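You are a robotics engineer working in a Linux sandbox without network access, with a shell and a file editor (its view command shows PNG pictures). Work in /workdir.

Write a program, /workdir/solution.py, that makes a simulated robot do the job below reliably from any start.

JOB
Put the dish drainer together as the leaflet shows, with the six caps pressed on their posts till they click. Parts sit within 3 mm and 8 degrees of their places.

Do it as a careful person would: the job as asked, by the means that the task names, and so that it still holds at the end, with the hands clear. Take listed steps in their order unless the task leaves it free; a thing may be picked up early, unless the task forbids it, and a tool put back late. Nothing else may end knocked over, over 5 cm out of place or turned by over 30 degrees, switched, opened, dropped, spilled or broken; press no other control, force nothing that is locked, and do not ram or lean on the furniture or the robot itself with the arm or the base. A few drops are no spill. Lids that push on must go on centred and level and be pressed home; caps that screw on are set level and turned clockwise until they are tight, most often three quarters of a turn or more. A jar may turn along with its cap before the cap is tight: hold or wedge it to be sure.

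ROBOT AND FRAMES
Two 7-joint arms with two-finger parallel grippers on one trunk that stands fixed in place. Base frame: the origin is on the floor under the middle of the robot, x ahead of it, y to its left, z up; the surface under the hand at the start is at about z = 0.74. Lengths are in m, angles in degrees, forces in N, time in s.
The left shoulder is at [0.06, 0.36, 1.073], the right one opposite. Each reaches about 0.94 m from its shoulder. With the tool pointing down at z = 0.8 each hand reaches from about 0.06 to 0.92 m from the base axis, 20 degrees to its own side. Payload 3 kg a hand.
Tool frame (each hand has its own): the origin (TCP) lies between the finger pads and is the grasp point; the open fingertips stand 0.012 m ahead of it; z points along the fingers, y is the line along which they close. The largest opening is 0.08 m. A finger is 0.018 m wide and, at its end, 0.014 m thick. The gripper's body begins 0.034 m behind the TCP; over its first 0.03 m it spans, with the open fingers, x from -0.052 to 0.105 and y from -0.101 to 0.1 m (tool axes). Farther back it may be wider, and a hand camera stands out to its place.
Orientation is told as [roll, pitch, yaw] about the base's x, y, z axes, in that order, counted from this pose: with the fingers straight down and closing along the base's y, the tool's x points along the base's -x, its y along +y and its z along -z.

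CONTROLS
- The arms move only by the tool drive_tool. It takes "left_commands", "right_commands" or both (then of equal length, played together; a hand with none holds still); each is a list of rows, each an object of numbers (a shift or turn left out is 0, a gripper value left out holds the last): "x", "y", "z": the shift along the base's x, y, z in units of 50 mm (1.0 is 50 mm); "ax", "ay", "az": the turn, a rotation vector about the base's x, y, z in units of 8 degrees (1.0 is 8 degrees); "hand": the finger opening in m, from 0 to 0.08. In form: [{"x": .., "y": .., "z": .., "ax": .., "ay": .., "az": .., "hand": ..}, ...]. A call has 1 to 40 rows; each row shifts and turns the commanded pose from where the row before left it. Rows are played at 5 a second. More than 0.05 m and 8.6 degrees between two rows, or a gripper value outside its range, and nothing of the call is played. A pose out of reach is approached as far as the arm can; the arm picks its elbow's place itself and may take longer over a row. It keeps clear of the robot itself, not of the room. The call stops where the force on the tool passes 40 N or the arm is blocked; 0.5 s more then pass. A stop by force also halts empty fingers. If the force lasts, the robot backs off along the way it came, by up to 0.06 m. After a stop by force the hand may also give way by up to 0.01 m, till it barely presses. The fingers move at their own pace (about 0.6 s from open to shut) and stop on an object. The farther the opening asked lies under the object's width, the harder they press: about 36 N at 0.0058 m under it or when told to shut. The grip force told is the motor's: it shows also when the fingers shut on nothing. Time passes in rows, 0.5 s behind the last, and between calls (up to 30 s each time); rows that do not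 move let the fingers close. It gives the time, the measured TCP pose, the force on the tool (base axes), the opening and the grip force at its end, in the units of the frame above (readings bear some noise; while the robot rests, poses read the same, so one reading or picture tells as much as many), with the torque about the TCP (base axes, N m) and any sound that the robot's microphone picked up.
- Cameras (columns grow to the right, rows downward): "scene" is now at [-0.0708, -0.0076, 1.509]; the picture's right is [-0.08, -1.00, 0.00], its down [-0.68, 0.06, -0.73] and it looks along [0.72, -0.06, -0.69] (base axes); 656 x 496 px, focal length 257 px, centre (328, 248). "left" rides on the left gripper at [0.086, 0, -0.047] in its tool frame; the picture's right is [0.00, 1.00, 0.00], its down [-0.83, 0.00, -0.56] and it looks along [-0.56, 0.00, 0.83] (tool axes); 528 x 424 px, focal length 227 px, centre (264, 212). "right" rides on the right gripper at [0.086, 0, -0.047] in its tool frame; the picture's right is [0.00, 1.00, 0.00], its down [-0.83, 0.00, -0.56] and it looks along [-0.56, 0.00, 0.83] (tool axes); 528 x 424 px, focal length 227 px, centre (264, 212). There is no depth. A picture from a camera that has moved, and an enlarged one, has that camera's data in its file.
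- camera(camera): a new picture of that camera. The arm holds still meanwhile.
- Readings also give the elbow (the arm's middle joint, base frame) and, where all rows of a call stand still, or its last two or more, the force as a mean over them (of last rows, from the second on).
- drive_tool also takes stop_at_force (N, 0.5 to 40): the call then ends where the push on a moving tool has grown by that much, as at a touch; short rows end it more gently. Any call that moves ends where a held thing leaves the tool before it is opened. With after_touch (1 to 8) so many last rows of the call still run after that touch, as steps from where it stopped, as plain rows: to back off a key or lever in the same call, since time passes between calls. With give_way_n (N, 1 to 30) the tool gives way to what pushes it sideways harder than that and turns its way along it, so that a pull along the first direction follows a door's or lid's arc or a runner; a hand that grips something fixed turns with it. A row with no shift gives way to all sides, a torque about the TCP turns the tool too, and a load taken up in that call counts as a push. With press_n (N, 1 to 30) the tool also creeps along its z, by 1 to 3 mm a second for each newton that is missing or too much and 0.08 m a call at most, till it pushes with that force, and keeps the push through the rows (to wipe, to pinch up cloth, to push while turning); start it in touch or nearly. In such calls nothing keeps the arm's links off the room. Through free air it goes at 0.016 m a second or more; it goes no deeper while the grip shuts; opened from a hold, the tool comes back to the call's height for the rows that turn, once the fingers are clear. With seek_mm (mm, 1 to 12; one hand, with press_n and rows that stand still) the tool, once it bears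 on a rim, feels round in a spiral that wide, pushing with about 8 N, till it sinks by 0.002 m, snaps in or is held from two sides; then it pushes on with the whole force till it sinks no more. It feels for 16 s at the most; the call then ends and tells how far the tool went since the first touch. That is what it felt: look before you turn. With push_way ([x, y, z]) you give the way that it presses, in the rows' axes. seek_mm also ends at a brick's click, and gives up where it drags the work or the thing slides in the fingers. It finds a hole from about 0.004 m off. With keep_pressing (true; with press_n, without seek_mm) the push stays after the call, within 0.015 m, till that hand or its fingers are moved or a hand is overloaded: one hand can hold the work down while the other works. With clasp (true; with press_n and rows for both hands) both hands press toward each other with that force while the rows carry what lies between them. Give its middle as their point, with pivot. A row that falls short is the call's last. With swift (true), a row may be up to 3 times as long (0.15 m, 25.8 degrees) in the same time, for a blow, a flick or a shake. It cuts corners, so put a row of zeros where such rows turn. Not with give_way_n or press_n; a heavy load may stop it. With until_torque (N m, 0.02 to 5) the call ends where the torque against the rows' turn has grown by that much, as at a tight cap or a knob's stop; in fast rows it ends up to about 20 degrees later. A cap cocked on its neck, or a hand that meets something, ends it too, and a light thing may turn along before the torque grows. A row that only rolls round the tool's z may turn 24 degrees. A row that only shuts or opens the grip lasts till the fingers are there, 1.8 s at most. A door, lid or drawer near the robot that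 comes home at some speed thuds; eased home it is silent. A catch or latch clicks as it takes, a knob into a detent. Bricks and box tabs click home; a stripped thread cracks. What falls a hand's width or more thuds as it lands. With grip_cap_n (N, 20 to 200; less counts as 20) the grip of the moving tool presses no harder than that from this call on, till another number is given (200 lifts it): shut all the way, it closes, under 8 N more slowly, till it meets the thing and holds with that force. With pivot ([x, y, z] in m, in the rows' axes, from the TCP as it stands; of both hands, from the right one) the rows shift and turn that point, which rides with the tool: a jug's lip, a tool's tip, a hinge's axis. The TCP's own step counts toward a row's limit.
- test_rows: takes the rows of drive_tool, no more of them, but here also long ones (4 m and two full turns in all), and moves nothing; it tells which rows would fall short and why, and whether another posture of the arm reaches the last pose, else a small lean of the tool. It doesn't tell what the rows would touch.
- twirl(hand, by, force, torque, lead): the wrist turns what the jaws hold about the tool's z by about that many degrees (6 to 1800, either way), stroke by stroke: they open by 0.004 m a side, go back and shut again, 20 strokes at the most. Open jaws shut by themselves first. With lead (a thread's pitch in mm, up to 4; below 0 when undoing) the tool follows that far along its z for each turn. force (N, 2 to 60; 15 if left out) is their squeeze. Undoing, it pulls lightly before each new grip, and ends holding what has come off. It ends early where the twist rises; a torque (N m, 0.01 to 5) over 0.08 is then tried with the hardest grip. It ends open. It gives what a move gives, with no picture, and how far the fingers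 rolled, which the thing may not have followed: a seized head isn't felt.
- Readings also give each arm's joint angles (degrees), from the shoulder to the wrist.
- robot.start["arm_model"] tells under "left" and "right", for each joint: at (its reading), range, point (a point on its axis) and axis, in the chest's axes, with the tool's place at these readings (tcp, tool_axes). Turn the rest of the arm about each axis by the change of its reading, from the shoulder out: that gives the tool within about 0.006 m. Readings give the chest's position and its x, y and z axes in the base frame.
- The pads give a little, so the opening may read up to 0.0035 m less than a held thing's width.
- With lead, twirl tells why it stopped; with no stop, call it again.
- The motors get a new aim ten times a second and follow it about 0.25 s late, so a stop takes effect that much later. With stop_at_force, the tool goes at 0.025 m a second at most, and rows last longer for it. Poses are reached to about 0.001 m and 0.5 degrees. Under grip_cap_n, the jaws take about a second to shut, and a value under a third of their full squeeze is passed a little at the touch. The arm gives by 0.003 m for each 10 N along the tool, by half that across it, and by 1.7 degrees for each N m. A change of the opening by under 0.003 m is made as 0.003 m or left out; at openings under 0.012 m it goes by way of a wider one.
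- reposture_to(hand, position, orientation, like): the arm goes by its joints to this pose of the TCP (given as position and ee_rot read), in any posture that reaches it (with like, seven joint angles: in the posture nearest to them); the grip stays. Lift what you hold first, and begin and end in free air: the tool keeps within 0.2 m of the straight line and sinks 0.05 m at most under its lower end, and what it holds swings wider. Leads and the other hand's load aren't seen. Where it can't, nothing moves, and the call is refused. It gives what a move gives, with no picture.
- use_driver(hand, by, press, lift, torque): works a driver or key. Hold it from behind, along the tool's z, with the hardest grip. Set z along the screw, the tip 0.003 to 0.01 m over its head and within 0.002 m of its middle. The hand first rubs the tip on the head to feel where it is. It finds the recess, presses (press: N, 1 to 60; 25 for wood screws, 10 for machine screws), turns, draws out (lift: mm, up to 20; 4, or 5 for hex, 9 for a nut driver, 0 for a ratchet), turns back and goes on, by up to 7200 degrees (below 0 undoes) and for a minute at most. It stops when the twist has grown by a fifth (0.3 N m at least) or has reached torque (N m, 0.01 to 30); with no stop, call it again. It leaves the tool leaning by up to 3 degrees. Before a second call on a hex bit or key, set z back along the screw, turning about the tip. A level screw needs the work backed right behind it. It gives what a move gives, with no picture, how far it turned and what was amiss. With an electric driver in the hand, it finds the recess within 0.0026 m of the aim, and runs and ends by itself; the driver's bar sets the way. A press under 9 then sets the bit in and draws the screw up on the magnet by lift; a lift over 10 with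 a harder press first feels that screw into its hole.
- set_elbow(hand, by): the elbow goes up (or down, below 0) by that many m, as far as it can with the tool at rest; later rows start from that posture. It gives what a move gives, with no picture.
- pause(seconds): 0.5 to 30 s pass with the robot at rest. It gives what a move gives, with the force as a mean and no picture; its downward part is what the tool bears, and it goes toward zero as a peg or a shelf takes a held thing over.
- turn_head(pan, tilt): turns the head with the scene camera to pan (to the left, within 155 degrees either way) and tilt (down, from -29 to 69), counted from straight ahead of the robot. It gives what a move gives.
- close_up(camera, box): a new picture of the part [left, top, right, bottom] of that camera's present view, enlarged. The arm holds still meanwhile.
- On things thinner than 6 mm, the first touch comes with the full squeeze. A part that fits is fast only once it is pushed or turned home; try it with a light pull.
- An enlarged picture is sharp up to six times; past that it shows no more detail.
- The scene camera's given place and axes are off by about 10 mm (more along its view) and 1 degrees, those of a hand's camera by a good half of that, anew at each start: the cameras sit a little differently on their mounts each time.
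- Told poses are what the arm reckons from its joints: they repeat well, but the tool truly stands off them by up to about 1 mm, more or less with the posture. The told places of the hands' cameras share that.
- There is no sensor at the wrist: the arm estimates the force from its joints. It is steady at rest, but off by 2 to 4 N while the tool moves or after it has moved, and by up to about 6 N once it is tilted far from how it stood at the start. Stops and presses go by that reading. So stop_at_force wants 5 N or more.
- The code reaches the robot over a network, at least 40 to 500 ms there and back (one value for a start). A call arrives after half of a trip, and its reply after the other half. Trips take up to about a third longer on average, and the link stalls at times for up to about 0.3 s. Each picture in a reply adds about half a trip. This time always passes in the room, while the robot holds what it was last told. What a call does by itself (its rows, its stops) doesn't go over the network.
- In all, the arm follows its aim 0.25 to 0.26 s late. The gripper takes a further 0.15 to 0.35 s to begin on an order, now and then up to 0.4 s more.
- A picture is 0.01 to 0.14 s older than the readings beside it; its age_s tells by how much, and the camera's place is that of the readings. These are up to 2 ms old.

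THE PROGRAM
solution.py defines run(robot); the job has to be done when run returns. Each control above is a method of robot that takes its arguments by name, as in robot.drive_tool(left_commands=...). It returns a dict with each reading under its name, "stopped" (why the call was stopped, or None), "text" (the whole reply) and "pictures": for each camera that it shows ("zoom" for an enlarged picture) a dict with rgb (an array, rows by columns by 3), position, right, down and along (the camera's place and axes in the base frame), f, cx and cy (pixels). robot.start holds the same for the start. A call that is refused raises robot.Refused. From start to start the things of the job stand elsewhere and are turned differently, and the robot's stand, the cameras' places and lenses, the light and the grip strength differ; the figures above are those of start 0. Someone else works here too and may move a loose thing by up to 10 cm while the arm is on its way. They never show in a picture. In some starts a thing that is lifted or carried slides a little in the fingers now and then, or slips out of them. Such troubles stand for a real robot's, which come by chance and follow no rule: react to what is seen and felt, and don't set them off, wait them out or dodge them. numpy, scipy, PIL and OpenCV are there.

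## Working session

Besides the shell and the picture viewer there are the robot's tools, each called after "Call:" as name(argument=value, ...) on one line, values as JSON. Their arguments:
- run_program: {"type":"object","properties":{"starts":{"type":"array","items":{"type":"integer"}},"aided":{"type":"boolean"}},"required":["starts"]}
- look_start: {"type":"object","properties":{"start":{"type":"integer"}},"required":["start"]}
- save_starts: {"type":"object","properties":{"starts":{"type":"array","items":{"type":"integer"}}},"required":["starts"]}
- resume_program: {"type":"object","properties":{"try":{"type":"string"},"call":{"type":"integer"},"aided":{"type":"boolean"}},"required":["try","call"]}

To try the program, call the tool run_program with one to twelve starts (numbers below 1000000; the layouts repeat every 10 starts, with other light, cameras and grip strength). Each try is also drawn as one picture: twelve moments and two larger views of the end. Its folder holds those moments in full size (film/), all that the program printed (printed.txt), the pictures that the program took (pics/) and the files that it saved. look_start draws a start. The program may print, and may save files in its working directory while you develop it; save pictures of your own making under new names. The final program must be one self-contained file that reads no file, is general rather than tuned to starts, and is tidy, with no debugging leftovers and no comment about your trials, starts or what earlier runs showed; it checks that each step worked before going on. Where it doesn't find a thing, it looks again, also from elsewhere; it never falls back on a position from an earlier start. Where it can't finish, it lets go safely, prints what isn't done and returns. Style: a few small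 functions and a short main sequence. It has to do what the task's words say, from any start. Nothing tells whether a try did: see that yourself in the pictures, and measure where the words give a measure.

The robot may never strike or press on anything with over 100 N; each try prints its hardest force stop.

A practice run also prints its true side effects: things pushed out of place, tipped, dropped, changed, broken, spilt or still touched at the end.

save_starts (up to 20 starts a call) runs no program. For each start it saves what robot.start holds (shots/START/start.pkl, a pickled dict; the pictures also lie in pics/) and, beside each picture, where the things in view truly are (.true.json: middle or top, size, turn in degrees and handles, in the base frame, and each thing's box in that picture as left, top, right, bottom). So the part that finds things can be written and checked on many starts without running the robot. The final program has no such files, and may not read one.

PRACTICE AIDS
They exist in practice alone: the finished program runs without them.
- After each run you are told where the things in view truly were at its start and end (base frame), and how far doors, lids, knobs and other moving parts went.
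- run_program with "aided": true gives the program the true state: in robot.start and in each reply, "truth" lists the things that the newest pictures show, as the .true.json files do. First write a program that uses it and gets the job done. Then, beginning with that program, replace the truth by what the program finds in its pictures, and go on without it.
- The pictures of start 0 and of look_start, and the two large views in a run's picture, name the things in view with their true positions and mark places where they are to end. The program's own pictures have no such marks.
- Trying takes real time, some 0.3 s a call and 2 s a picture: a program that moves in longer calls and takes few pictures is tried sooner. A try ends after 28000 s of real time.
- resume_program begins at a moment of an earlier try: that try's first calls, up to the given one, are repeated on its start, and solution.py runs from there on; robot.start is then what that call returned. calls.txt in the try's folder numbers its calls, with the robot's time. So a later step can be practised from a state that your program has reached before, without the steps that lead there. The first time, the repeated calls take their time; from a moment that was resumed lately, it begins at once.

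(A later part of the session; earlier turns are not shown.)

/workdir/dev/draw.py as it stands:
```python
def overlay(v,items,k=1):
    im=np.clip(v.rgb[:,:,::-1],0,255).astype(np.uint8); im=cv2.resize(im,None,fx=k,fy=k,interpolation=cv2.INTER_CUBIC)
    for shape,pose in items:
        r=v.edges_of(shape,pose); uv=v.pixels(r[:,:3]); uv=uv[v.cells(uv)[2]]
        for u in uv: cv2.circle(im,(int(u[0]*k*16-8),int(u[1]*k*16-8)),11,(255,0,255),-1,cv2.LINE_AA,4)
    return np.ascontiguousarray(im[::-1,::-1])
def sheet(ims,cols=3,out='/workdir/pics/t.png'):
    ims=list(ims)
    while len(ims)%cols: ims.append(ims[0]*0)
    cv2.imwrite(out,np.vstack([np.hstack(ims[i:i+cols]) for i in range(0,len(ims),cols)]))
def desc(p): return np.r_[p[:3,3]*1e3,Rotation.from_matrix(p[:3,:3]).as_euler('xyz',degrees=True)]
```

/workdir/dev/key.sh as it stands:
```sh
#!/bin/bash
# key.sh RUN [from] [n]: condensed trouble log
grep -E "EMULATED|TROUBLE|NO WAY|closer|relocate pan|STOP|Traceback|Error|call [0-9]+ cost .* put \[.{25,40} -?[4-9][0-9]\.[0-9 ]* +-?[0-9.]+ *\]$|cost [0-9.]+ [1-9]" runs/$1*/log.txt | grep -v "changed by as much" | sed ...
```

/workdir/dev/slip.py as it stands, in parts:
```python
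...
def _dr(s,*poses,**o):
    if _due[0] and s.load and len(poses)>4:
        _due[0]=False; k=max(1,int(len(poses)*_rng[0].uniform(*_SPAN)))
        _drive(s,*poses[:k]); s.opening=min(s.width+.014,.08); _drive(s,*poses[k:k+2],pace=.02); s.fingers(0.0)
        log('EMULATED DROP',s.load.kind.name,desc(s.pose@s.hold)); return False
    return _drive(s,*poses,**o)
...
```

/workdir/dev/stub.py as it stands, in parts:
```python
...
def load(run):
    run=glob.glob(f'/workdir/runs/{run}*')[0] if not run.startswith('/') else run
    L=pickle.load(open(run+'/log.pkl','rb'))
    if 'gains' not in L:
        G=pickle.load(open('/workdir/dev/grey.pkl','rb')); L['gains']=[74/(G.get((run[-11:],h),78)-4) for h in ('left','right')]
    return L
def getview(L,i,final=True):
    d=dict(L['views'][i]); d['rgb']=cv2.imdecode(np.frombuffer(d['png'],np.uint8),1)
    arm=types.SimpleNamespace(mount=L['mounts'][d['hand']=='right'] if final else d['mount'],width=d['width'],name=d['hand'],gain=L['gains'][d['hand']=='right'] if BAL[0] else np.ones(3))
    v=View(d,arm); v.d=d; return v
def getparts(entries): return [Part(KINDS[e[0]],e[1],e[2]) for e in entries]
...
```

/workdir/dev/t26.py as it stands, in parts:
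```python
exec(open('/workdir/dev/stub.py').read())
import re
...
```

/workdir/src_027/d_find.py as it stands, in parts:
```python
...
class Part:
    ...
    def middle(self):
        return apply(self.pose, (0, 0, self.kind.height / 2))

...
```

Call:
run_program(starts=[60,61,62,63,64,65,66,67,68,69,70,73])

```text
start 60: the program ran to its end; ended at 1255 s after 611 calls; force stops 0; side effects: none; picture: runs/027_start60/film.png
truly, at the start (base frame, m): plate rail middle [0.617, 0.271, 0.751], turned -88.0 degrees; plate rail middle [0.671, 0.273, 0.751], turned -88.0 degrees; cup rail middle [0.725, 0.274, 0.751], turned -88.0 degrees; plate hoop middle [0.628, -0.435, 0.791], turned -94.0 degrees; plate hoop middle [0.68, -0.439, 0.791], turned -94.0 degrees; plate hoop middle [0.731, -0.442, 0.791], turned -94.0 degrees; plate hoop middle [0.783, -0.446, 0.791], turned -94.0 degrees; plate hoop middle [0.835, -0.449, 0.791], turned -94.0 degrees; plate hoop middle [0.887, -0.453, 0.791], turned -94.0 degrees; cup peg middle [0.784, 0.276, 0.802], turned -88.0 degrees; cup peg middle [0.786, 0.226, 0.802], turned -88.0 degrees; cup peg middle [0.787, 0.176, 0.802], turned -88.0 degrees; cutlery holder middle [0.847, 0.353, 0.786], turned 2.0 degrees; cutlery divider middle [0.866, 0.223, 0.794], turned -88.0 degrees; post cap middle [0.664, -0.549, 0.748], turned 86.0 degrees; post cap middle [0.641, -0.35, 0.752], turned 78.0 degrees
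truly, at the end (base frame, m): plate rail middle [0.647, -0.022, 0.779], turned -90.0 degrees; plate rail middle [0.725, -0.022, 0.779], turned -90.0 degrees; cup rail middle [0.575, -0.023, 0.779], turned -90.0 degrees; plate hoop middle [0.686, -0.038, 0.819], turned -180.0 degrees; plate hoop middle [0.686, 0.025, 0.819], turned -180.0 degrees; plate hoop middle [0.686, 0.056, 0.819], turned -180.0 degrees; plate hoop middle [0.687, -0.006, 0.819], turned -180.0 degrees; plate hoop middle [0.686, -0.069, 0.819], turned 180.0 degrees; plate hoop middle [0.687, -0.1, 0.819], turned 0.0 degrees; cup peg middle [0.575, -0.022, 0.83], turned -118.0 degrees; cup peg middle [0.575, -0.088, 0.83], turned -103.0 degrees; cup peg middle [0.574, -0.006, 0.755], turned -23.0 degrees; cutlery holder middle [0.902, 0.04, 0.767], turned 155.0 degrees; cutlery divider middle [0.866, 0.223, 0.794], turned -88.0 degrees; post cap middle [0.647, -0.126, 0.794], turned 87.0 degrees; post cap middle [0.646, 0.08, 0.794], turned -132.0 degrees
calls 611 views 209 real 2512 mounted 17 troubles 6 Not done: peg not put in, holder not put in, divider not put in.

start 61: the program ran to its end; ended at 1332 s after 603 calls; force stops 0; side effects: drainer peg2 on the floor; picture: runs/027_start61/film.png
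truly, at the start (base frame, m): plate rail middle [0.628, 0.216, 0.751], turned -90.0 degrees; plate rail middle [0.682, 0.216, 0.751], turned -90.0 degrees; cup rail middle [0.736, 0.216, 0.751], turned -90.0 degrees; plate hoop middle [0.629, -0.518, 0.791], turned -88.0 degrees; plate hoop middle [0.681, -0.516, 0.791], turned -88.0 degrees; plate hoop middle [0.733, -0.515, 0.791], turned -88.0 degrees; plate hoop middle [0.785, -0.514, 0.791], turned -88.0 degrees; plate hoop middle [0.837, -0.512, 0.791], turned -88.0 degrees; plate hoop middle [0.889, -0.511, 0.791], turned -88.0 degrees; cup peg middle [0.795, 0.216, 0.802], turned -90.0 degrees; cup peg middle [0.795, 0.166, 0.802], turned -90.0 degrees; cup peg middle [0.795, 0.116, 0.802], turned -90.0 degrees; cutlery holder middle [0.827, 0.308, 0.786], turned -178.0 degrees; cutlery divider middle [0.875, 0.161, 0.794], turned -90.0 degrees; post cap middle [0.605, -0.291, 0.748], turned -151.0 degrees; post cap middle [0.678, -0.372, 0.752], turned -114.0 degrees
truly, at the end (base frame, m): plate rail middle [0.647, -0.072, 0.779], turned -90.0 degrees; plate rail middle [0.725, -0.072, 0.779], turned -90.0 degrees; cup rail middle [0.575, -0.072, 0.779], turned -90.0 degrees; plate hoop middle [0.686, -0.025, 0.819], turned 0.0 degrees; plate hoop middle [0.757, -0.051, 0.767], turned -38.0 degrees; plate hoop middle [0.687, -0.057, 0.819], turned 0.0 degrees; plate hoop middle [0.687, 0.005, 0.819], turned 1.0 degrees; plate hoop middle [0.686, -0.088, 0.819], turned 0.0 degrees; plate hoop middle [0.687, -0.119, 0.819], turned 0.0 degrees; cup peg middle [0.574, -0.072, 0.83], turned -120.0 degrees; cup peg middle [0.574, -0.137, 0.83], turned -120.0 degrees; cup peg middle [0.569, 0.169, 0.008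], turned 10.0 degrees; cutlery holder middle [0.677, -0.232, 0.789], turned -90.0 degrees; cutlery divider middle [0.702, -0.139, 0.769], turned -89.0 degrees; post cap middle [0.725, 0.031, 0.794], turned -48.0 degrees; post cap middle [0.647, -0.175, 0.794], turned 107.0 degrees
calls 603 views 207 real 2646 mounted 16 troubles 6  cap not put in, hoop not put in, peg not put in, divider not put in.

start 62: the program ran to its end; ended at 1419 s after 588 calls; force stops 0; side effects: none; picture: runs/027_start62/film.png
truly, at the start (base frame, m): plate rail middle [0.645, 0.328, 0.751], turned -90.0 degrees; plate rail middle [0.699, 0.328, 0.751], turned -90.0 degrees; cup rail middle [0.753, 0.327, 0.751], turned -90.0 degrees; plate hoop middle [0.63, -0.396, 0.791], turned -90.0 degrees; plate hoop middle [0.682, -0.396, 0.791], turned -90.0 degrees; plate hoop middle [0.734, -0.396, 0.791], turned -90.0 degrees; plate hoop middle [0.786, -0.396, 0.791], turned -90.0 degrees; plate hoop middle [0.838, -0.396, 0.791], turned -90.0 degrees; plate hoop middle [0.89, -0.396, 0.791], turned -90.0 degrees; cup peg middle [0.812, 0.327, 0.802], turned -90.0 degrees; cup peg middle [0.812, 0.277, 0.802], turned -90.0 degrees; cup peg middle [0.812, 0.227, 0.802], turned -90.0 degrees; cutlery holder middle [0.857, 0.409, 0.786], turned 99.0 degrees; cutlery divider middle [0.892, 0.272, 0.794], turned -90.0 degrees; post cap middle [0.667, -0.279, 0.752], turned 59.0 degrees; post cap middle [0.632, -0.266, 0.752], turned 103.0 degrees
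truly, at the end (base frame, m): plate rail middle [0.649, 0.028, 0.779], turned -90.0 degrees; plate rail middle [0.727, 0.029, 0.779], turned -90.0 degrees; cup rail middle [0.577, 0.027, 0.779], turned -90.0 degrees; plate hoop middle [0.687, 0.013, 0.819], turned -179.0 degrees; plate hoop middle [0.687, 0.075, 0.819], turned -179.0 degrees; plate hoop middle [0.687, 0.044, 0.819], turned -179.0 degrees; plate hoop middle [0.687, 0.106, 0.819], turned -179.0 degrees; plate hoop middle [0.688, -0.018, 0.819], turned -179.0 degrees; plate hoop middle [0.798, -0.056, 0.755], turned -46.0 degrees; cup peg middle [0.578, 0.027, 0.83], turned -120.0 degrees; cup peg middle [0.578, -0.039, 0.83], turned -105.0 degrees; cutlery holder middle [0.681, -0.131, 0.789], turned 91.0 degrees; cutlery divider middle [0.739, -0.001, 0.797], turned -89.0 degrees; post cap middle [0.65, -0.075, 0.794], turned -104.0 degrees; post cap middle [0.578, -0.076, 0.794], turned -157.0 degrees
calls 588 views 198 real 2593 mounted 17 troubles 6 Not done: hoop not put in, peg not put in, divider not put in.

start 63: the program ran to its end; ended at 366 s after 134 calls; force stops 0; side effects: none; picture: runs/027_start63/film.png
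truly, at the start (base frame, m): plate rail middle [0.616, 0.358, 0.751], turned -89.0 degrees; plate rail middle [0.67, 0.359, 0.751], turned -89.0 degrees; cup rail middle [0.724, 0.359, 0.751], turned -89.0 degrees; plate hoop middle [0.629, -0.36, 0.791], turned -96.0 degrees; plate hoop middle [0.681, -0.365, 0.791], turned -96.0 degrees; plate hoop middle [0.732, -0.371, 0.791], turned -96.0 degrees; plate hoop middle [0.784, -0.376, 0.791], turned -96.0 degrees; plate hoop middle [0.836, -0.382, 0.791], turned -96.0 degrees; plate hoop middle [0.887, -0.387, 0.791], turned -96.0 degrees; cup peg middle [0.783, 0.36, 0.802], turned -89.0 degrees; cup peg middle [0.784, 0.31, 0.802], turned -89.0 degrees; cup peg middle [0.784, 0.26, 0.802], turned -89.0 degrees; cutlery holder middle [0.849, 0.419, 0.786], turned -177.0 degrees; cutlery divider middle [0.864, 0.305, 0.794], turned -89.0 degrees; post cap middle [0.709, -0.257, 0.752], turned -68.0 degrees; post cap middle [0.897, -0.258, 0.752], turned 91.0 degrees
truly, at the end (base frame, m): plate rail middle [0.648, 0.078, 0.779], turned -90.0 degrees; plate rail middle [0.726, 0.078, 0.779], turned -90.0 degrees; cup rail middle [0.595, 0.122, 0.768], turned -92.0 degrees; plate hoop middle [0.629, -0.36, 0.791], turned -96.0 degrees; plate hoop middle [0.681, -0.365, 0.791], turned -96.0 degrees; plate hoop middle [0.732, -0.371, 0.791], turned -96.0 degrees; plate hoop middle [0.784, -0.376, 0.791], turned -96.0 degrees; plate hoop middle [0.836, -0.382, 0.791], turned -96.0 degrees; plate hoop middle [0.887, -0.387, 0.791], turned -96.0 degrees; cup peg middle [0.783, 0.36, 0.802], turned -89.0 degrees; cup peg middle [0.784, 0.31, 0.802], turned -89.0 degrees; cup peg middle [0.784, 0.26, 0.802],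 turned -89.0 degrees; cutlery holder middle [0.849, 0.419, 0.786], turned -177.0 degrees; cutlery divider middle [0.864, 0.305, 0.794], turned -89.0 degrees; post cap middle [0.709, -0.257, 0.752], turned -68.0 degrees; post cap middle [0.644, -0.223, 0.752], turned 89.0 degrees
calls 134 views 49 real 896 mounted 2 troubles 1 eg not put in, peg not put in, holder not put in, divider not put in.

start 64: the program ran to its end; ended at 348 s after 135 calls; force stops 0; side effects: none; picture: runs/027_start64/film.png
truly, at the start (base frame, m): plate rail middle [0.646, 0.274, 0.751], turned -91.0 degrees; plate rail middle [0.7, 0.273, 0.751], turned -91.0 degrees; cup rail middle [0.754, 0.272, 0.751], turned -91.0 degrees; plate hoop middle [0.63, -0.446, 0.791], turned -90.0 degrees; plate hoop middle [0.682, -0.446, 0.791], turned -90.0 degrees; plate hoop middle [0.734, -0.446, 0.791], turned -90.0 degrees; plate hoop middle [0.786, -0.446, 0.791], turned -90.0 degrees; plate hoop middle [0.838, -0.446, 0.791], turned -90.0 degrees; plate hoop middle [0.89, -0.446, 0.791], turned -90.0 degrees; cup peg middle [0.813, 0.271, 0.802], turned -91.0 degrees; cup peg middle [0.812, 0.221, 0.802], turned -91.0 degrees; cup peg middle [0.811, 0.171, 0.802], turned -91.0 degrees; cutlery holder middle [0.883, 0.362, 0.786], turned -77.0 degrees; cutlery divider middle [0.892, 0.214, 0.794], turned -91.0 degrees; post cap middle [0.658, -0.559, 0.748], turned -63.0 degrees; post cap middle [0.637, -0.307, 0.752], turned 85.0 degrees
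truly, at the end (base frame, m): plate rail middle [0.646, -0.022, 0.779], turned -89.0 degrees; plate rail middle [0.725, -0.021, 0.779], turned -89.0 degrees; cup rail middle [0.594, -0.003, 0.766], turned -95.0 degrees; plate hoop middle [0.63, -0.446, 0.791], turned -90.0 degrees; plate hoop middle [0.682, -0.446, 0.791], turned -90.0 degrees; plate hoop middle [0.734, -0.446, 0.791], turned -90.0 degrees; plate hoop middle [0.786, -0.446, 0.791], turned -90.0 degrees; plate hoop middle [0.838, -0.446, 0.791], turned -90.0 degrees; plate hoop middle [0.89, -0.446, 0.791], turned -90.0 degrees; cup peg middle [0.813, 0.271, 0.802], turned -91.0 degrees; cup peg middle [0.812, 0.221, 0.802], turned -91.0 degrees; cup peg middle [0.811, 0.171, 0.802], turned -91.0 degrees; cutlery holder middle [0.883, 0.362, 0.786], turned -77.0 degrees; cutlery divider middle [0.892, 0.214, 0.794], turned -91.0 degrees; post cap middle [0.658, -0.559, 0.748], turned -63.0 degrees; post cap middle [0.637, -0.307, 0.752], turned 85.0 degrees
calls 135 views 49 real 911 mounted 2 troubles 1 eg not put in, peg not put in, holder not put in, divider not put in.

start 65: the program ran to its end; ended at 1074 s after 532 calls; force stops 0; side effects: none; picture: runs/027_start65/film.png
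truly, at the start (base frame, m): plate rail middle [0.626, 0.426, 0.751], turned -93.0 degrees; plate rail middle [0.68, 0.423, 0.751], turned -93.0 degrees; cup rail middle [0.734, 0.42, 0.751], turned -93.0 degrees; plate hoop middle [0.635, -0.287, 0.791], turned -92.0 degrees; plate hoop middle [0.687, -0.289, 0.791], turned -92.0 degrees; plate hoop middle [0.739, -0.291, 0.791], turned -92.0 degrees; plate hoop middle [0.791, -0.293, 0.791], turned -92.0 degrees; plate hoop middle [0.843, -0.296, 0.791], turned -92.0 degrees; plate hoop middle [0.895, -0.298, 0.791], turned -92.0 degrees; cup peg middle [0.793, 0.417, 0.802], turned -93.0 degrees; cup peg middle [0.79, 0.367, 0.802], turned -93.0 degrees; cup peg middle [0.788, 0.317, 0.802], turned -93.0 degrees; cutlery holder middle [0.857, 0.504, 0.786], turned -125.0 degrees; cutlery divider middle [0.87, 0.358, 0.794], turned -93.0 degrees; post cap middle [0.616, -0.182, 0.752], turned -3.0 degrees; post cap middle [0.699, -0.147, 0.752], turned 59.0 degrees
truly, at the end (base frame, m): plate rail middle [0.647, 0.127, 0.779], turned -90.0 degrees; plate rail middle [0.725, 0.127, 0.779], turned -90.0 degrees; cup rail middle [0.576, 0.126, 0.779], turned -90.0 degrees; plate hoop middle [0.685, 0.173, 0.819], turned 180.0 degrees; plate hoop middle [0.686, 0.205, 0.819], turned -180.0 degrees; plate hoop middle [0.686, 0.142, 0.819], turned -180.0 degrees; plate hoop middle [0.686, 0.112, 0.819], turned -180.0 degrees; plate hoop middle [0.707, 0.067, 0.771], turned 174.0 degrees; plate hoop middle [0.686, 0.08, 0.819], turned 0.0 degrees; cup peg middle [0.577, 0.061, 0.83], turned -118.0 degrees; cup peg middle [0.576, 0.193, 0.83], turned -108.0 degrees; cup peg middle [0.576, 0.127, 0.83], turned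 -77.0 degrees; cutlery holder middle [0.677, -0.032, 0.789], turned -90.0 degrees; cutlery divider middle [0.677, -0.032, 0.801], turned -90.0 degrees; post cap middle [0.575, 0.23, 0.794], turned -14.0 degrees; post cap middle [0.726, 0.024, 0.794], turned -110.0 degrees
calls 532 views 171 real 2295 mounted 19 troubles 3 Not done: hoop not put in.

start 66: the program ran to its end; ended at 1205 s after 609 calls; force stops 0; side effects: none; picture: runs/027_start66/film.png
truly, at the start (base frame, m): plate rail middle [0.628, 0.316, 0.751], turned -90.0 degrees; plate rail middle [0.682, 0.316, 0.751], turned -90.0 degrees; cup rail middle [0.736, 0.316, 0.751], turned -90.0 degrees; plate hoop middle [0.639, -0.4, 0.791], turned -92.0 degrees; plate hoop middle [0.691, -0.401, 0.791], turned -92.0 degrees; plate hoop middle [0.743, -0.403, 0.791], turned -92.0 degrees; plate hoop middle [0.795, -0.404, 0.791], turned -92.0 degrees; plate hoop middle [0.847, -0.406, 0.791], turned -92.0 degrees; plate hoop middle [0.899, -0.407, 0.791], turned -92.0 degrees; cup peg middle [0.795, 0.316, 0.802], turned -90.0 degrees; cup peg middle [0.795, 0.266, 0.802], turned -90.0 degrees; cup peg middle [0.795, 0.216, 0.802], turned -90.0 degrees; cutlery holder middle [0.831, 0.382, 0.786], turned -95.0 degrees; cutlery divider middle [0.875, 0.261, 0.794], turned -90.0 degrees; post cap middle [0.61, -0.429, 0.752], turned 86.0 degrees; post cap middle [0.65, -0.286, 0.752], turned 157.0 degrees
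truly, at the end (base frame, m): plate rail middle [0.646, 0.026, 0.779], turned -90.0 degrees; plate rail middle [0.724, 0.025, 0.779], turned 90.0 degrees; cup rail middle [0.573, 0.027, 0.779], turned -90.0 degrees; plate hoop middle [0.685, 0.072, 0.819], turned 179.0 degrees; plate hoop middle [0.685, -0.052, 0.819], turned 180.0 degrees; plate hoop middle [0.685, 0.103, 0.819], turned 179.0 degrees; plate hoop middle [0.685, 0.041, 0.819], turned 180.0 degrees; plate hoop middle [0.679, 0.012, 0.826], turned 178.0 degrees; plate hoop middle [0.685, -0.021, 0.819], turned 0.0 degrees; cup peg middle [0.573, 0.027, 0.83], turned -120.0 degrees; cup peg middle [0.573, -0.039, 0.83], turned -91.0 degrees; cup peg middle [0.645, -0.051, 0.755], turned -36.0 degrees; cutlery holder middle [0.675, -0.133, 0.789], turned -90.0 degrees; cutlery divider middle [0.675, -0.133, 0.801], turned -90.0 degrees; post cap middle [0.646, -0.077, 0.794], turned -170.0 degrees; post cap middle [0.574, -0.077, 0.794], turned -15.0 degrees
calls 609 views 201 real 2355 mounted 19 troubles 6 Not done: peg not put in.

start 67: the program ran to its end; ended at 5737 s after 1889 calls; force stops 1, the hardest at 40 N; side effects: drainer hoop5 on the floor; picture: runs/027_start67/film.png
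truly, at the start (base frame, m): plate rail middle [0.622, 0.39, 0.751], turned -92.0 degrees; plate rail middle [0.676, 0.388, 0.751], turned -92.0 degrees; cup rail middle [0.73, 0.387, 0.751], turned -92.0 degrees; plate hoop middle [0.63, -0.346, 0.791], turned -90.0 degrees; plate hoop middle [0.682, -0.346, 0.791], turned -90.0 degrees; plate hoop middle [0.734, -0.346, 0.791], turned -90.0 degrees; plate hoop middle [0.786, -0.346, 0.791], turned -90.0 degrees; plate hoop middle [0.838, -0.346, 0.791], turned -90.0 degrees; plate hoop middle [0.89, -0.346, 0.791], turned -90.0 degrees; cup peg middle [0.789, 0.385, 0.802], turned -92.0 degrees; cup peg middle [0.787, 0.335, 0.802], turned -92.0 degrees; cup peg middle [0.786, 0.285, 0.802], turned -92.0 degrees; cutlery holder middle [0.856, 0.458, 0.786], turned -2.0 degrees; cutlery divider middle [0.867, 0.328, 0.794], turned -92.0 degrees; post cap middle [0.684, -0.162, 0.752], turned 45.0 degrees; post cap middle [0.613, -0.18, 0.752], turned 62.0 degrees
truly, at the end (base frame, m): plate rail middle [0.639, 0.013, 0.779], turned -93.0 degrees; plate rail middle [0.716, 0.009, 0.779], turned -93.0 degrees; cup rail middle [0.567, 0.017, 0.779], turned -93.0 degrees; plate hoop middle [0.68, 0.058, 0.819], turned 177.0 degrees; plate hoop middle [0.682, 0.089, 0.819], turned 177.0 degrees; plate hoop middle [0.677, -0.004, 0.819], turned 177.0 degrees; plate hoop middle [0.678, 0.027, 0.819], turned 177.0 degrees; plate hoop middle [0.68, -0.171, 0.77], turned -168.0 degrees; plate hoop middle [0.408, -0.579, 0.005], turned -12.0 degrees; cup peg middle [0.789, 0.385, 0.802], turned -92.0 degrees; cup peg middle [0.787, 0.335, 0.802], turned -92.0 degrees; cup peg middle [0.786, 0.285, 0.802], turned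 -92.0 degrees; cutlery holder middle [0.856, 0.458, 0.786], turned -2.0 degrees; cutlery divider middle [0.867, 0.328, 0.794], turned -92.0 degrees; post cap middle [0.711, -0.094, 0.794], turned 57.0 degrees; post cap middle [0.633, -0.09, 0.794], turned -46.0 degrees
calls 1889 views 865 real 10578 mounted 12 troubles 182 eg not put in, peg not put in, holder not put in, divider not put in.

start 68: the program ran to its end; ended at 362 s after 142 calls; force stops 0; side effects: none; picture: runs/027_start68/film.png
truly, at the start (base frame, m): plate rail middle [0.614, 0.445, 0.751], turned -89.0 degrees; plate rail middle [0.668, 0.446, 0.751], turned -89.0 degrees; cup rail middle [0.722, 0.446, 0.751], turned -89.0 degrees; plate hoop middle [0.636, -0.324, 0.791], turned -88.0 degrees; plate hoop middle [0.688, -0.322, 0.791], turned -88.0 degrees; plate hoop middle [0.739, -0.32, 0.791], turned -88.0 degrees; plate hoop middle [0.791, -0.318, 0.791], turned -88.0 degrees; plate hoop middle [0.843, -0.315, 0.791], turned -88.0 degrees; plate hoop middle [0.895, -0.313, 0.791], turned -88.0 degrees; cup peg middle [0.781, 0.447, 0.802], turned -89.0 degrees; cup peg middle [0.781, 0.397, 0.802], turned -89.0 degrees; cup peg middle [0.782, 0.347, 0.802], turned -89.0 degrees; cutlery holder middle [0.799, 0.516, 0.786], turned 6.0 degrees; cutlery divider middle [0.861, 0.392, 0.794], turned -89.0 degrees; post cap middle [0.679, -0.234, 0.752], turned -123.0 degrees; post cap middle [0.632, -0.148, 0.752], turned 38.0 degrees
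truly, at the end (base frame, m): plate rail middle [0.725, 0.127, 0.779], turned -90.0 degrees; plate rail middle [0.847, 0.016, 0.751], turned -59.0 degrees; cup rail middle [0.575, 0.126, 0.779], turned -90.0 degrees; plate hoop middle [0.636, -0.324, 0.791], turned -88.0 degrees; plate hoop middle [0.688, -0.322, 0.791], turned -88.0 degrees; plate hoop middle [0.739, -0.32, 0.791], turned -88.0 degrees; plate hoop middle [0.791, -0.318, 0.791], turned -88.0 degrees; plate hoop middle [0.843, -0.315, 0.791], turned -88.0 degrees; plate hoop middle [0.895, -0.313, 0.791], turned -88.0 degrees; cup peg middle [0.781, 0.447, 0.802], turned -89.0 degrees; cup peg middle [0.781, 0.397, 0.802], turned -89.0 degrees; cup peg middle [0.782, 0.347, 0.802], turned -89.0 degrees; cutlery holder middle [0.799, 0.516, 0.786], turned 6.0 degrees; cutlery divider middle [0.861, 0.392, 0.794], turned -89.0 degrees; post cap middle [0.679, -0.234, 0.752], turned -123.0 degrees; post cap middle [0.632, -0.148, 0.752], turned 38.0 degrees
calls 142 views 51 real 1301 mounted 2 troubles 2 eg not put in, peg not put in, holder not put in, divider not put in.

start 69: the program ran to its end; ended at 1085 s after 545 calls; force stops 0; side effects: none; picture: runs/027_start69/film.png
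truly, at the start (base frame, m): plate rail middle [0.62, 0.34, 0.751], turned -93.0 degrees; plate rail middle [0.674, 0.338, 0.751], turned -93.0 degrees; cup rail middle [0.727, 0.335, 0.751], turned -93.0 degrees; plate hoop middle [0.639, -0.422, 0.791], turned -86.0 degrees; plate hoop middle [0.691, -0.418, 0.791], turned -86.0 degrees; plate hoop middle [0.743, -0.415, 0.791], turned -86.0 degrees; plate hoop middle [0.795, -0.411, 0.791], turned -86.0 degrees; plate hoop middle [0.846, -0.407, 0.791], turned -86.0 degrees; plate hoop middle [0.898, -0.404, 0.791], turned -86.0 degrees; cup peg middle [0.786, 0.332, 0.802], turned -93.0 degrees; cup peg middle [0.784, 0.282, 0.802], turned -93.0 degrees; cup peg middle [0.781, 0.232, 0.802], turned -93.0 degrees; cutlery holder middle [0.855, 0.403, 0.786], turned -3.0 degrees; cutlery divider middle [0.863, 0.272, 0.794], turned -93.0 degrees; post cap middle [0.576, -0.41, 0.748], turned 69.0 degrees; post cap middle [0.651, -0.303, 0.752], turned -172.0 degrees
truly, at the end (base frame, m): plate rail middle [0.645, 0.026, 0.779], turned -90.0 degrees; plate rail middle [0.723, 0.026, 0.779], turned -90.0 degrees; cup rail middle [0.574, 0.026, 0.779], turned -90.0 degrees; plate hoop middle [0.684, 0.042, 0.819], turned 180.0 degrees; plate hoop middle [0.684, 0.072, 0.819], turned -180.0 degrees; plate hoop middle [0.684, 0.103, 0.819], turned 180.0 degrees; plate hoop middle [0.684, 0.011, 0.819], turned 180.0 degrees; plate hoop middle [0.684, -0.021, 0.819], turned 0.0 degrees; plate hoop middle [0.684, -0.052, 0.819], turned 0.0 degrees; cup peg middle [0.574, 0.026, 0.83], turned -123.0 degrees; cup peg middle [0.587, 0.068, 0.755], turned -179.0 degrees; cup peg middle [0.574, -0.04, 0.83], turned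 -92.0 degrees; cutlery holder middle [0.675, -0.133, 0.789], turned -90.0 degrees; cutlery divider middle [0.675, -0.132, 0.801], turned -90.0 degrees; post cap middle [0.723, 0.129, 0.794], turned 146.0 degrees; post cap middle [0.573, 0.129, 0.794], turned -38.0 degrees
calls 545 views 179 real 2070 mounted 18 troubles 4 Not done: cap not put in, peg not put in.

start 70: the program ran to its end; ended at 1208 s after 572 calls; force stops 0; side effects: drainer peg1 on the floor; picture: runs/027_start70/film.png
truly, at the start (base frame, m): plate rail middle [0.617, 0.271, 0.751], turned -88.0 degrees; plate rail middle [0.671, 0.273, 0.751], turned -88.0 degrees; cup rail middle [0.725, 0.274, 0.751], turned -88.0 degrees; plate hoop middle [0.628, -0.435, 0.791], turned -94.0 degrees; plate hoop middle [0.68, -0.439, 0.791], turned -94.0 degrees; plate hoop middle [0.731, -0.442, 0.791], turned -94.0 degrees; plate hoop middle [0.783, -0.446, 0.791], turned -94.0 degrees; plate hoop middle [0.835, -0.449, 0.791], turned -94.0 degrees; plate hoop middle [0.887, -0.453, 0.791], turned -94.0 degrees; cup peg middle [0.784, 0.276, 0.802], turned -88.0 degrees; cup peg middle [0.786, 0.226, 0.802], turned -88.0 degrees; cup peg middle [0.787, 0.176, 0.802], turned -88.0 degrees; cutlery holder middle [0.847, 0.353, 0.786], turned 2.0 degrees; cutlery divider middle [0.866, 0.223, 0.794], turned -88.0 degrees; post cap middle [0.664, -0.549, 0.748], turned 86.0 degrees; post cap middle [0.641, -0.35, 0.752], turned 78.0 degrees
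truly, at the end (base frame, m): plate rail middle [0.647, -0.023, 0.779], turned -90.0 degrees; plate rail middle [0.725, -0.023, 0.779], turned -90.0 degrees; cup rail middle [0.574, -0.023, 0.779], turned -90.0 degrees; plate hoop middle [0.686, -0.008, 0.819], turned 180.0 degrees; plate hoop middle [0.686, 0.024, 0.819], turned 180.0 degrees; plate hoop middle [0.686, 0.055, 0.819], turned 179.0 degrees; plate hoop middle [0.685, -0.039, 0.819], turned 180.0 degrees; plate hoop middle [0.686, -0.07, 0.819], turned 179.0 degrees; plate hoop middle [0.686, -0.1, 0.819], turned 1.0 degrees; cup peg middle [0.574, -0.023, 0.83], turned -119.0 degrees; cup peg middle [0.388, 0.102, 0.008], turned 11.0 degrees; cup peg middle [0.574, -0.088, 0.83], turned -103.0 degrees; cutlery holder middle [0.675, -0.182, 0.789], turned -90.0 degrees; cutlery divider middle [0.675, -0.182, 0.801], turned -90.0 degrees; post cap middle [0.646, -0.126, 0.794], turned -132.0 degrees; post cap middle [0.574, 0.08, 0.794], turned -133.0 degrees
truly, parts that move: tall freezer door turns from 0 (shut) to 112 (open) degrees: 0 at the start, 0 to 0 on the way, 0 at the end
calls 572 views 189 real 2133 mounted 19 troubles 5 Not done: peg not put in.

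start 73: the program ran to its end; ended at 1045 s after 530 calls; force stops 0; side effects: none; picture: runs/027_start73/film.png
truly, at the start (base frame, m): plate rail middle [0.616, 0.358, 0.751], turned -89.0 degrees; plate rail middle [0.67, 0.359, 0.751], turned -89.0 degrees; cup rail middle [0.724, 0.359, 0.751], turned -89.0 degrees; plate hoop middle [0.629, -0.36, 0.791], turned -96.0 degrees; plate hoop middle [0.681, -0.365, 0.791], turned -96.0 degrees; plate hoop middle [0.732, -0.371, 0.791], turned -96.0 degrees; plate hoop middle [0.784, -0.376, 0.791], turned -96.0 degrees; plate hoop middle [0.836, -0.382, 0.791], turned -96.0 degrees; plate hoop middle [0.887, -0.387, 0.791], turned -96.0 degrees; cup peg middle [0.783, 0.36, 0.802], turned -89.0 degrees; cup peg middle [0.784, 0.31, 0.802], turned -89.0 degrees; cup peg middle [0.784, 0.26, 0.802], turned -89.0 degrees; cutlery holder middle [0.849, 0.419, 0.786], turned -177.0 degrees; cutlery divider middle [0.864, 0.305, 0.794], turned -89.0 degrees; post cap middle [0.709, -0.257, 0.752], turned -68.0 degrees; post cap middle [0.644, -0.223, 0.752], turned 89.0 degrees
truly, at the end (base frame, m): plate rail middle [0.646, 0.077, 0.779], turned -90.0 degrees; plate rail middle [0.724, 0.078, 0.779], turned -90.0 degrees; cup rail middle [0.574, 0.077, 0.779], turned -90.0 degrees; plate hoop middle [0.685, 0.155, 0.819], turned -179.0 degrees; plate hoop middle [0.686, 0.124, 0.819], turned -180.0 degrees; plate hoop middle [0.685, 0.062, 0.819], turned -179.0 degrees; plate hoop middle [0.685, 0.093, 0.819], turned -180.0 degrees; plate hoop middle [0.685, 0.031, 0.819], turned -180.0 degrees; plate hoop middle [0.686, 0.0, 0.819], turned 0.0 degrees; cup peg middle [0.574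, 0.078, 0.83], turned -120.0 degrees; cup peg middle [0.609, 0.138, 0.779], turned -81.0 degrees; cup peg middle [0.575, 0.012, 0.83], turned -104.0 degrees; cutlery holder middle [0.675, -0.082, 0.789], turned -90.0 degrees; cutlery divider middle [0.675, -0.082, 0.801], turned -90.0 degrees; post cap middle [0.574, 0.18, 0.794], turned 99.0 degrees; post cap middle [0.724, -0.026, 0.794], turned -119.0 degrees
calls 530 views 174 real 2036 mounted 18 troubles 4 Not done: cap not put in, peg not put in.
```

```bash
cd /workdir
for r in 60 61 62 63 64 65 66 68 69 70 73; do echo "== $r"; grep -E "EMULATED|TROUBLE|NO WAY|closer|^slide [^c]|^slide cap|relocate pan|Traceback|Error" runs/027_start$r/log.txt | grep -v "did not get where" | sed -E 's/([0-9])\.[0-9]*([] ])/\1\2/g; s/ +/ /g; s/\[ /[/g; s/ \]/]/g; s/EMULATED //;s/TROUBLE the/T/; s/closer \[([0-9]+),[^]]*\]/closer \1/' | uniq | cut -c1-110 | tr '\n' ';'; echo; done
```

```text
== 60
DROP cap [724 77 813 -0 -0 90]; closer 51 [735 19 787 0 0 139] 0.99;DROP hoop [685 -38 795 -0 0 0]; closer 115 [685 -39 784 -27 1 -0] 0.7;slide hoop [685 -39 784 -27 1 -0] [13 -7 0] right [713 4 879 0 -15 45] 0 16 call 367;T hoop is not where it was call 378; closer 126 [686 -33 782 -5 7 -7] 0.85;slide hoop [686 -33 782 -5 7 -7] [-23 -9 0] right [681 -24 887 0 0 37] 0 5 call 394;T hoop is not where it was call 401; closer 136 [679 -32 786 -0 0 172] 0.9;DROP peg [597 -61 885 -0 -0 -42];NO WAY peg; closer 190 [906 84 783 -56 87 -172] 0.35; closer 198 [900 88 784 69 79 -46] 0.25; closer 206 [864 57 766 -88 -0 -115] 0.76;NO WAY holder;
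== 61
DROP cap [727 -172 805 0 -0 90]; closer 69 [761 -102 748 83 -69 9] 0.63;NO WAY cap;DROP hoop [683 -12 825 0 0 -2]; closer 91 [728 -75 771 95 -36 143] 0.72;slide cap [761 -102 748 83 -69 9] [49 1 0] right [767 -109 772 0 15 -178] 0 8 call 304;T cap is not where it was call 311; closer 107 [783 -106 749 89 -2 -0] 0.91;NO WAY cap; closer 129 [685 -25 777 -6 -3 0] 0.8;slide hoop [685 -25 777 -6 -3 0] [-0 -15 0] left [684 -22 880 0 0 -45] 0 5 call 383;T hoop is not where it was call 391; closer 139 [685 -24 773 -0 -0 -179] 0.85;NO WAY cap;NO WAY hoop;NO WAY cap;NO WAY hoop;NO WAY cap;NO WAY hoop;DROP peg [574 -6 795 0 0 -44];NO WAY peg;NO WAY cap;NO WAY hoop;NO WAY peg;DROP divider [676 -230 879 0 0 -0];NO WAY divider;
== 62
T cap is not where it was call 148; closer 56 [633 -235 745 -0 0 90] 0.99;T cap is not where it was call 254; closer 89 [823 -467 745 0 0 -175] 0.82;DROP cap [577 -77 806 -0 0 90]; closer 99 [586 -149 748 -0 -0 -10] 0.98;DROP hoop [697 -67 825 -0 0 -3]; closer 145 [767 -88 766 -103 6 -45] 0.72;NO WAY hoop;DROP peg [578 26 796 -0 -0 -45];NO WAY hoop;NO WAY peg;NO WAY hoop;NO WAY peg;DROP divider [727 -42 880 0 0 -0]; closer 195 [1013 -243 744 16 3 79] 0.15;NO WAY divider;
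== 63
DROP cup rail [575 77 828 -0 0 -0]; closer 45 [591 121 762 -5 -35 -178] 0.9;NO WAY cup rail;
== 64
DROP cup rail [575 -24 805 -0 -0 0]; closer 45 [586 -2 766 -90 -86 -94] 0.91;NO WAY cup rail;
== 65
DROP cap [576 230 813 0 0 89]; closer 63 [626 171 748 -0 -0 92] 0.95;DROP hoop [685 79 810 -0 0 0]; closer 121 [704 26 751 63 2 174] 0.51;NO WAY hoop;DROP peg [576 59 885 0 0 -44]; closer 137 [608 113 748 0 -0 42] 0.55;NO WAY hoop;
== 66
DROP cap [586 95 814 1 0 76]; closer 63 [608 34 749 0 -0 4] 0.91;T cap is not where it was call 245; closer 84 [609 -428 745 -0 0 1] 0.93;DROP hoop [685 102 796 0 0 -0]; closer 106 [684 102 774 -0 -0 -0] 0.75; closer 122 [631 -304 755 90 -4 178] 0.82;T peg is not where it was call 475; closer 159 [795 215 747 0 -0 -32] 0.63;DROP peg [573 -40 886 0 -0 -45];NO WAY peg;
== 68
DROP plate rail [646 125 804 -0 0 0];T plate rail has slid in the fingers call 92; closer 39 [840 11 750 8 88 39] 0.72;NO WAY plate rail;
== 69
DROP cup rail [589 64 828 -0 0 -0]; closer 45 [613 126 760 -5 0 178] 1.17;DROP cap [726 -97 814 -0 -0 76]; closer 79 [731 -112 748 11 4 -14] 0.49;slide cap [731 -112 748 11 4 -14] [3 -14 0] right [737 -127 779 0 -15 -0] 0 13 call 270;T cap is not where it was call 277; closer 95 [733 -118 748 -10 -10 135] 0.5;NO WAY cap;DROP peg [613 71 870 -0 -0 -45];NO WAY cap;NO WAY peg;NO WAY cap;NO WAY peg;NO WAY cap;NO WAY peg;
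== 70
T plate rail is not where it was call 61; closer 30 [672 271 745 -0 -1 1] 1.11;DROP cup rail [574 -23 805 -0 0 -0]; closer 54 [574 -23 772 -0 -0 0] 1.09;T cap is not where it was call 158; closer 63 [653 -316 745 0 0 178] 0.99;DROP cap [730 -161 814 5 6 63]; closer 91 [733 -181 747 0 0 11] 0.67;DROP peg [574 -24 795 0 -0 -45];NO WAY peg;
== 73
T plate rail is not where it was call 80; closer 36 [680 339 745 0 0 179] 1.15;slide plate rail [680 339 745 0 0 179] [-17 30 0] left [676 339 771 0 0 -15] 0 0 call 97;DROP cup rail [572 74 805 -0 -0 -0]; closer 56 [573 74 773 -0 -0 179] 1.03;DROP cap [724 -26 813 0 0 90]; closer 84 [728 -57 755 80 59 82] 0.62;NO WAY cap;DROP peg [599 104 886 -0 0 -45]; closer 152 [656 137 751 58 -5 -85] 0.85;NO WAY cap;NO WAY peg;NO WAY cap;NO WAY peg;NO WAY cap;NO WAY peg;
```

```bash
cd /workdir; grep -E "TROUBLE" runs/027_start67/log.txt | sed -E 's/ call.*//' | sort | uniq -c; dev/key.sh 027_start67 1 26; grep -E "TROUBLE|STOP" runs/027_start67/log.txt | sed -n '20,24p;60,63p' | cut -c1-200
```

```text
      1 TROUBLE the fingers missed the cap
      2 TROUBLE the hoop is not where it was
    174 TROUBLE the pan is not to be found
      1 TROUBLE the pan is not where it was
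      2 TROUBLE the plate rail is not where it was
      2 TROUBLE the right arm did not get where it was sent
T plate rail is not where it was call 61
 closer [30, 31, 32, 33] [675 390 745 -0 0 178] 1.11
T plate rail is not where it was call 101
 closer [45, 46, 47, 48] [683 394 745 -0 1 177] 1.13
cap right call 211 cost 11 0 [715 -272 762 -0 42 90] 0 0 put [572 182 804 -0 42 -59]
DROP cap [676 -94 857 -0 0 90]
 closer [93, 94, 95, 96] [716 -127 749 89 -43 56] 0.81
 call 289 t 755 STOP the force on the tool passed its limit at 40 N (the readings are from after the stop
T fingers missed the cap call 289
 closer [103, 104, 105, 106] [609 -178 744 0 0 -0] 1.0
NO WAY cap
DROP hoop [721 -56 809 -0 -0 21]
 closer [143, 144, 145, 146] [733 -133 762 -82 2 31] 0.8
T hoop is not where it was call 440
 closer [153, 154, 155, 156] [688 -214 767 88 -1 -168] 0.83
T hoop is not where it was call 461
 closer [162, 163, 164, 165] [897 -385 745 0 0 -84] 0.78
T pan is not where it was call 489
 relocate pan []
T pan is not to be found call 499
 relocate pan []
T pan is not to be found call 507
 relocate pan []
T pan is not to be found call 515
 relocate pan []
T pan is not to be found call 523
TROUBLE the pan is not to be found call 579
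TROUBLE the pan is not to be found call 587
TROUBLE the pan is not to be found call 595
TROUBLE the pan is not to be found call 603
TROUBLE the pan is not to be found call 611
TROUBLE the pan is not to be found call 899
TROUBLE the pan is not to be found call 907
TROUBLE the pan is not to be found call 915
TROUBLE the pan is not to be found call 923
```

```bash
cd /workdir; cat > dev/t34.py <<'E'
# t34.py RUN:view:kind ... crops round the loose stray part as finally known after those views
exec(open('/workdir/dev/stub.py').read())
ims=[]
for a in sys.argv[1:]:
    r,i,name=a.split(':'); L=load('027_start'+r); i=int(i)
    E=L['views'][i+4]['parts'] if i+4<len(L['views']) else L['parts']
    for k in (i,i+2):
        v=getview(L,k); c=v.camera; aim=c[:3,3]+c[:3,2]*(.76-c[2,3])/c[2,2]
        P=[p for p in getparts(E) if name in p.kind.name and p.place is None]
        it=[(p.kind.shape,p.pose) for p in sorted(P,key=lambda p:norm(p.middle[:2]-aim[:2]))[:1]]
        im=cv2.resize(overlay(v,it),(396,318),interpolation=cv2.INTER_AREA); cv2.putText(im,f"{r}:{k}",(5,18),0,.6,(0,255,255),2); ims.append(im)
sheet(ims,4)
E
python3 dev/t34.py 63:45:cup 64:45:cup 61:91:hoop 62:145:hoop 65:121:hoop 69:95:cap 73:84:cap 61:69:cap
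```

```text
(no output)
```

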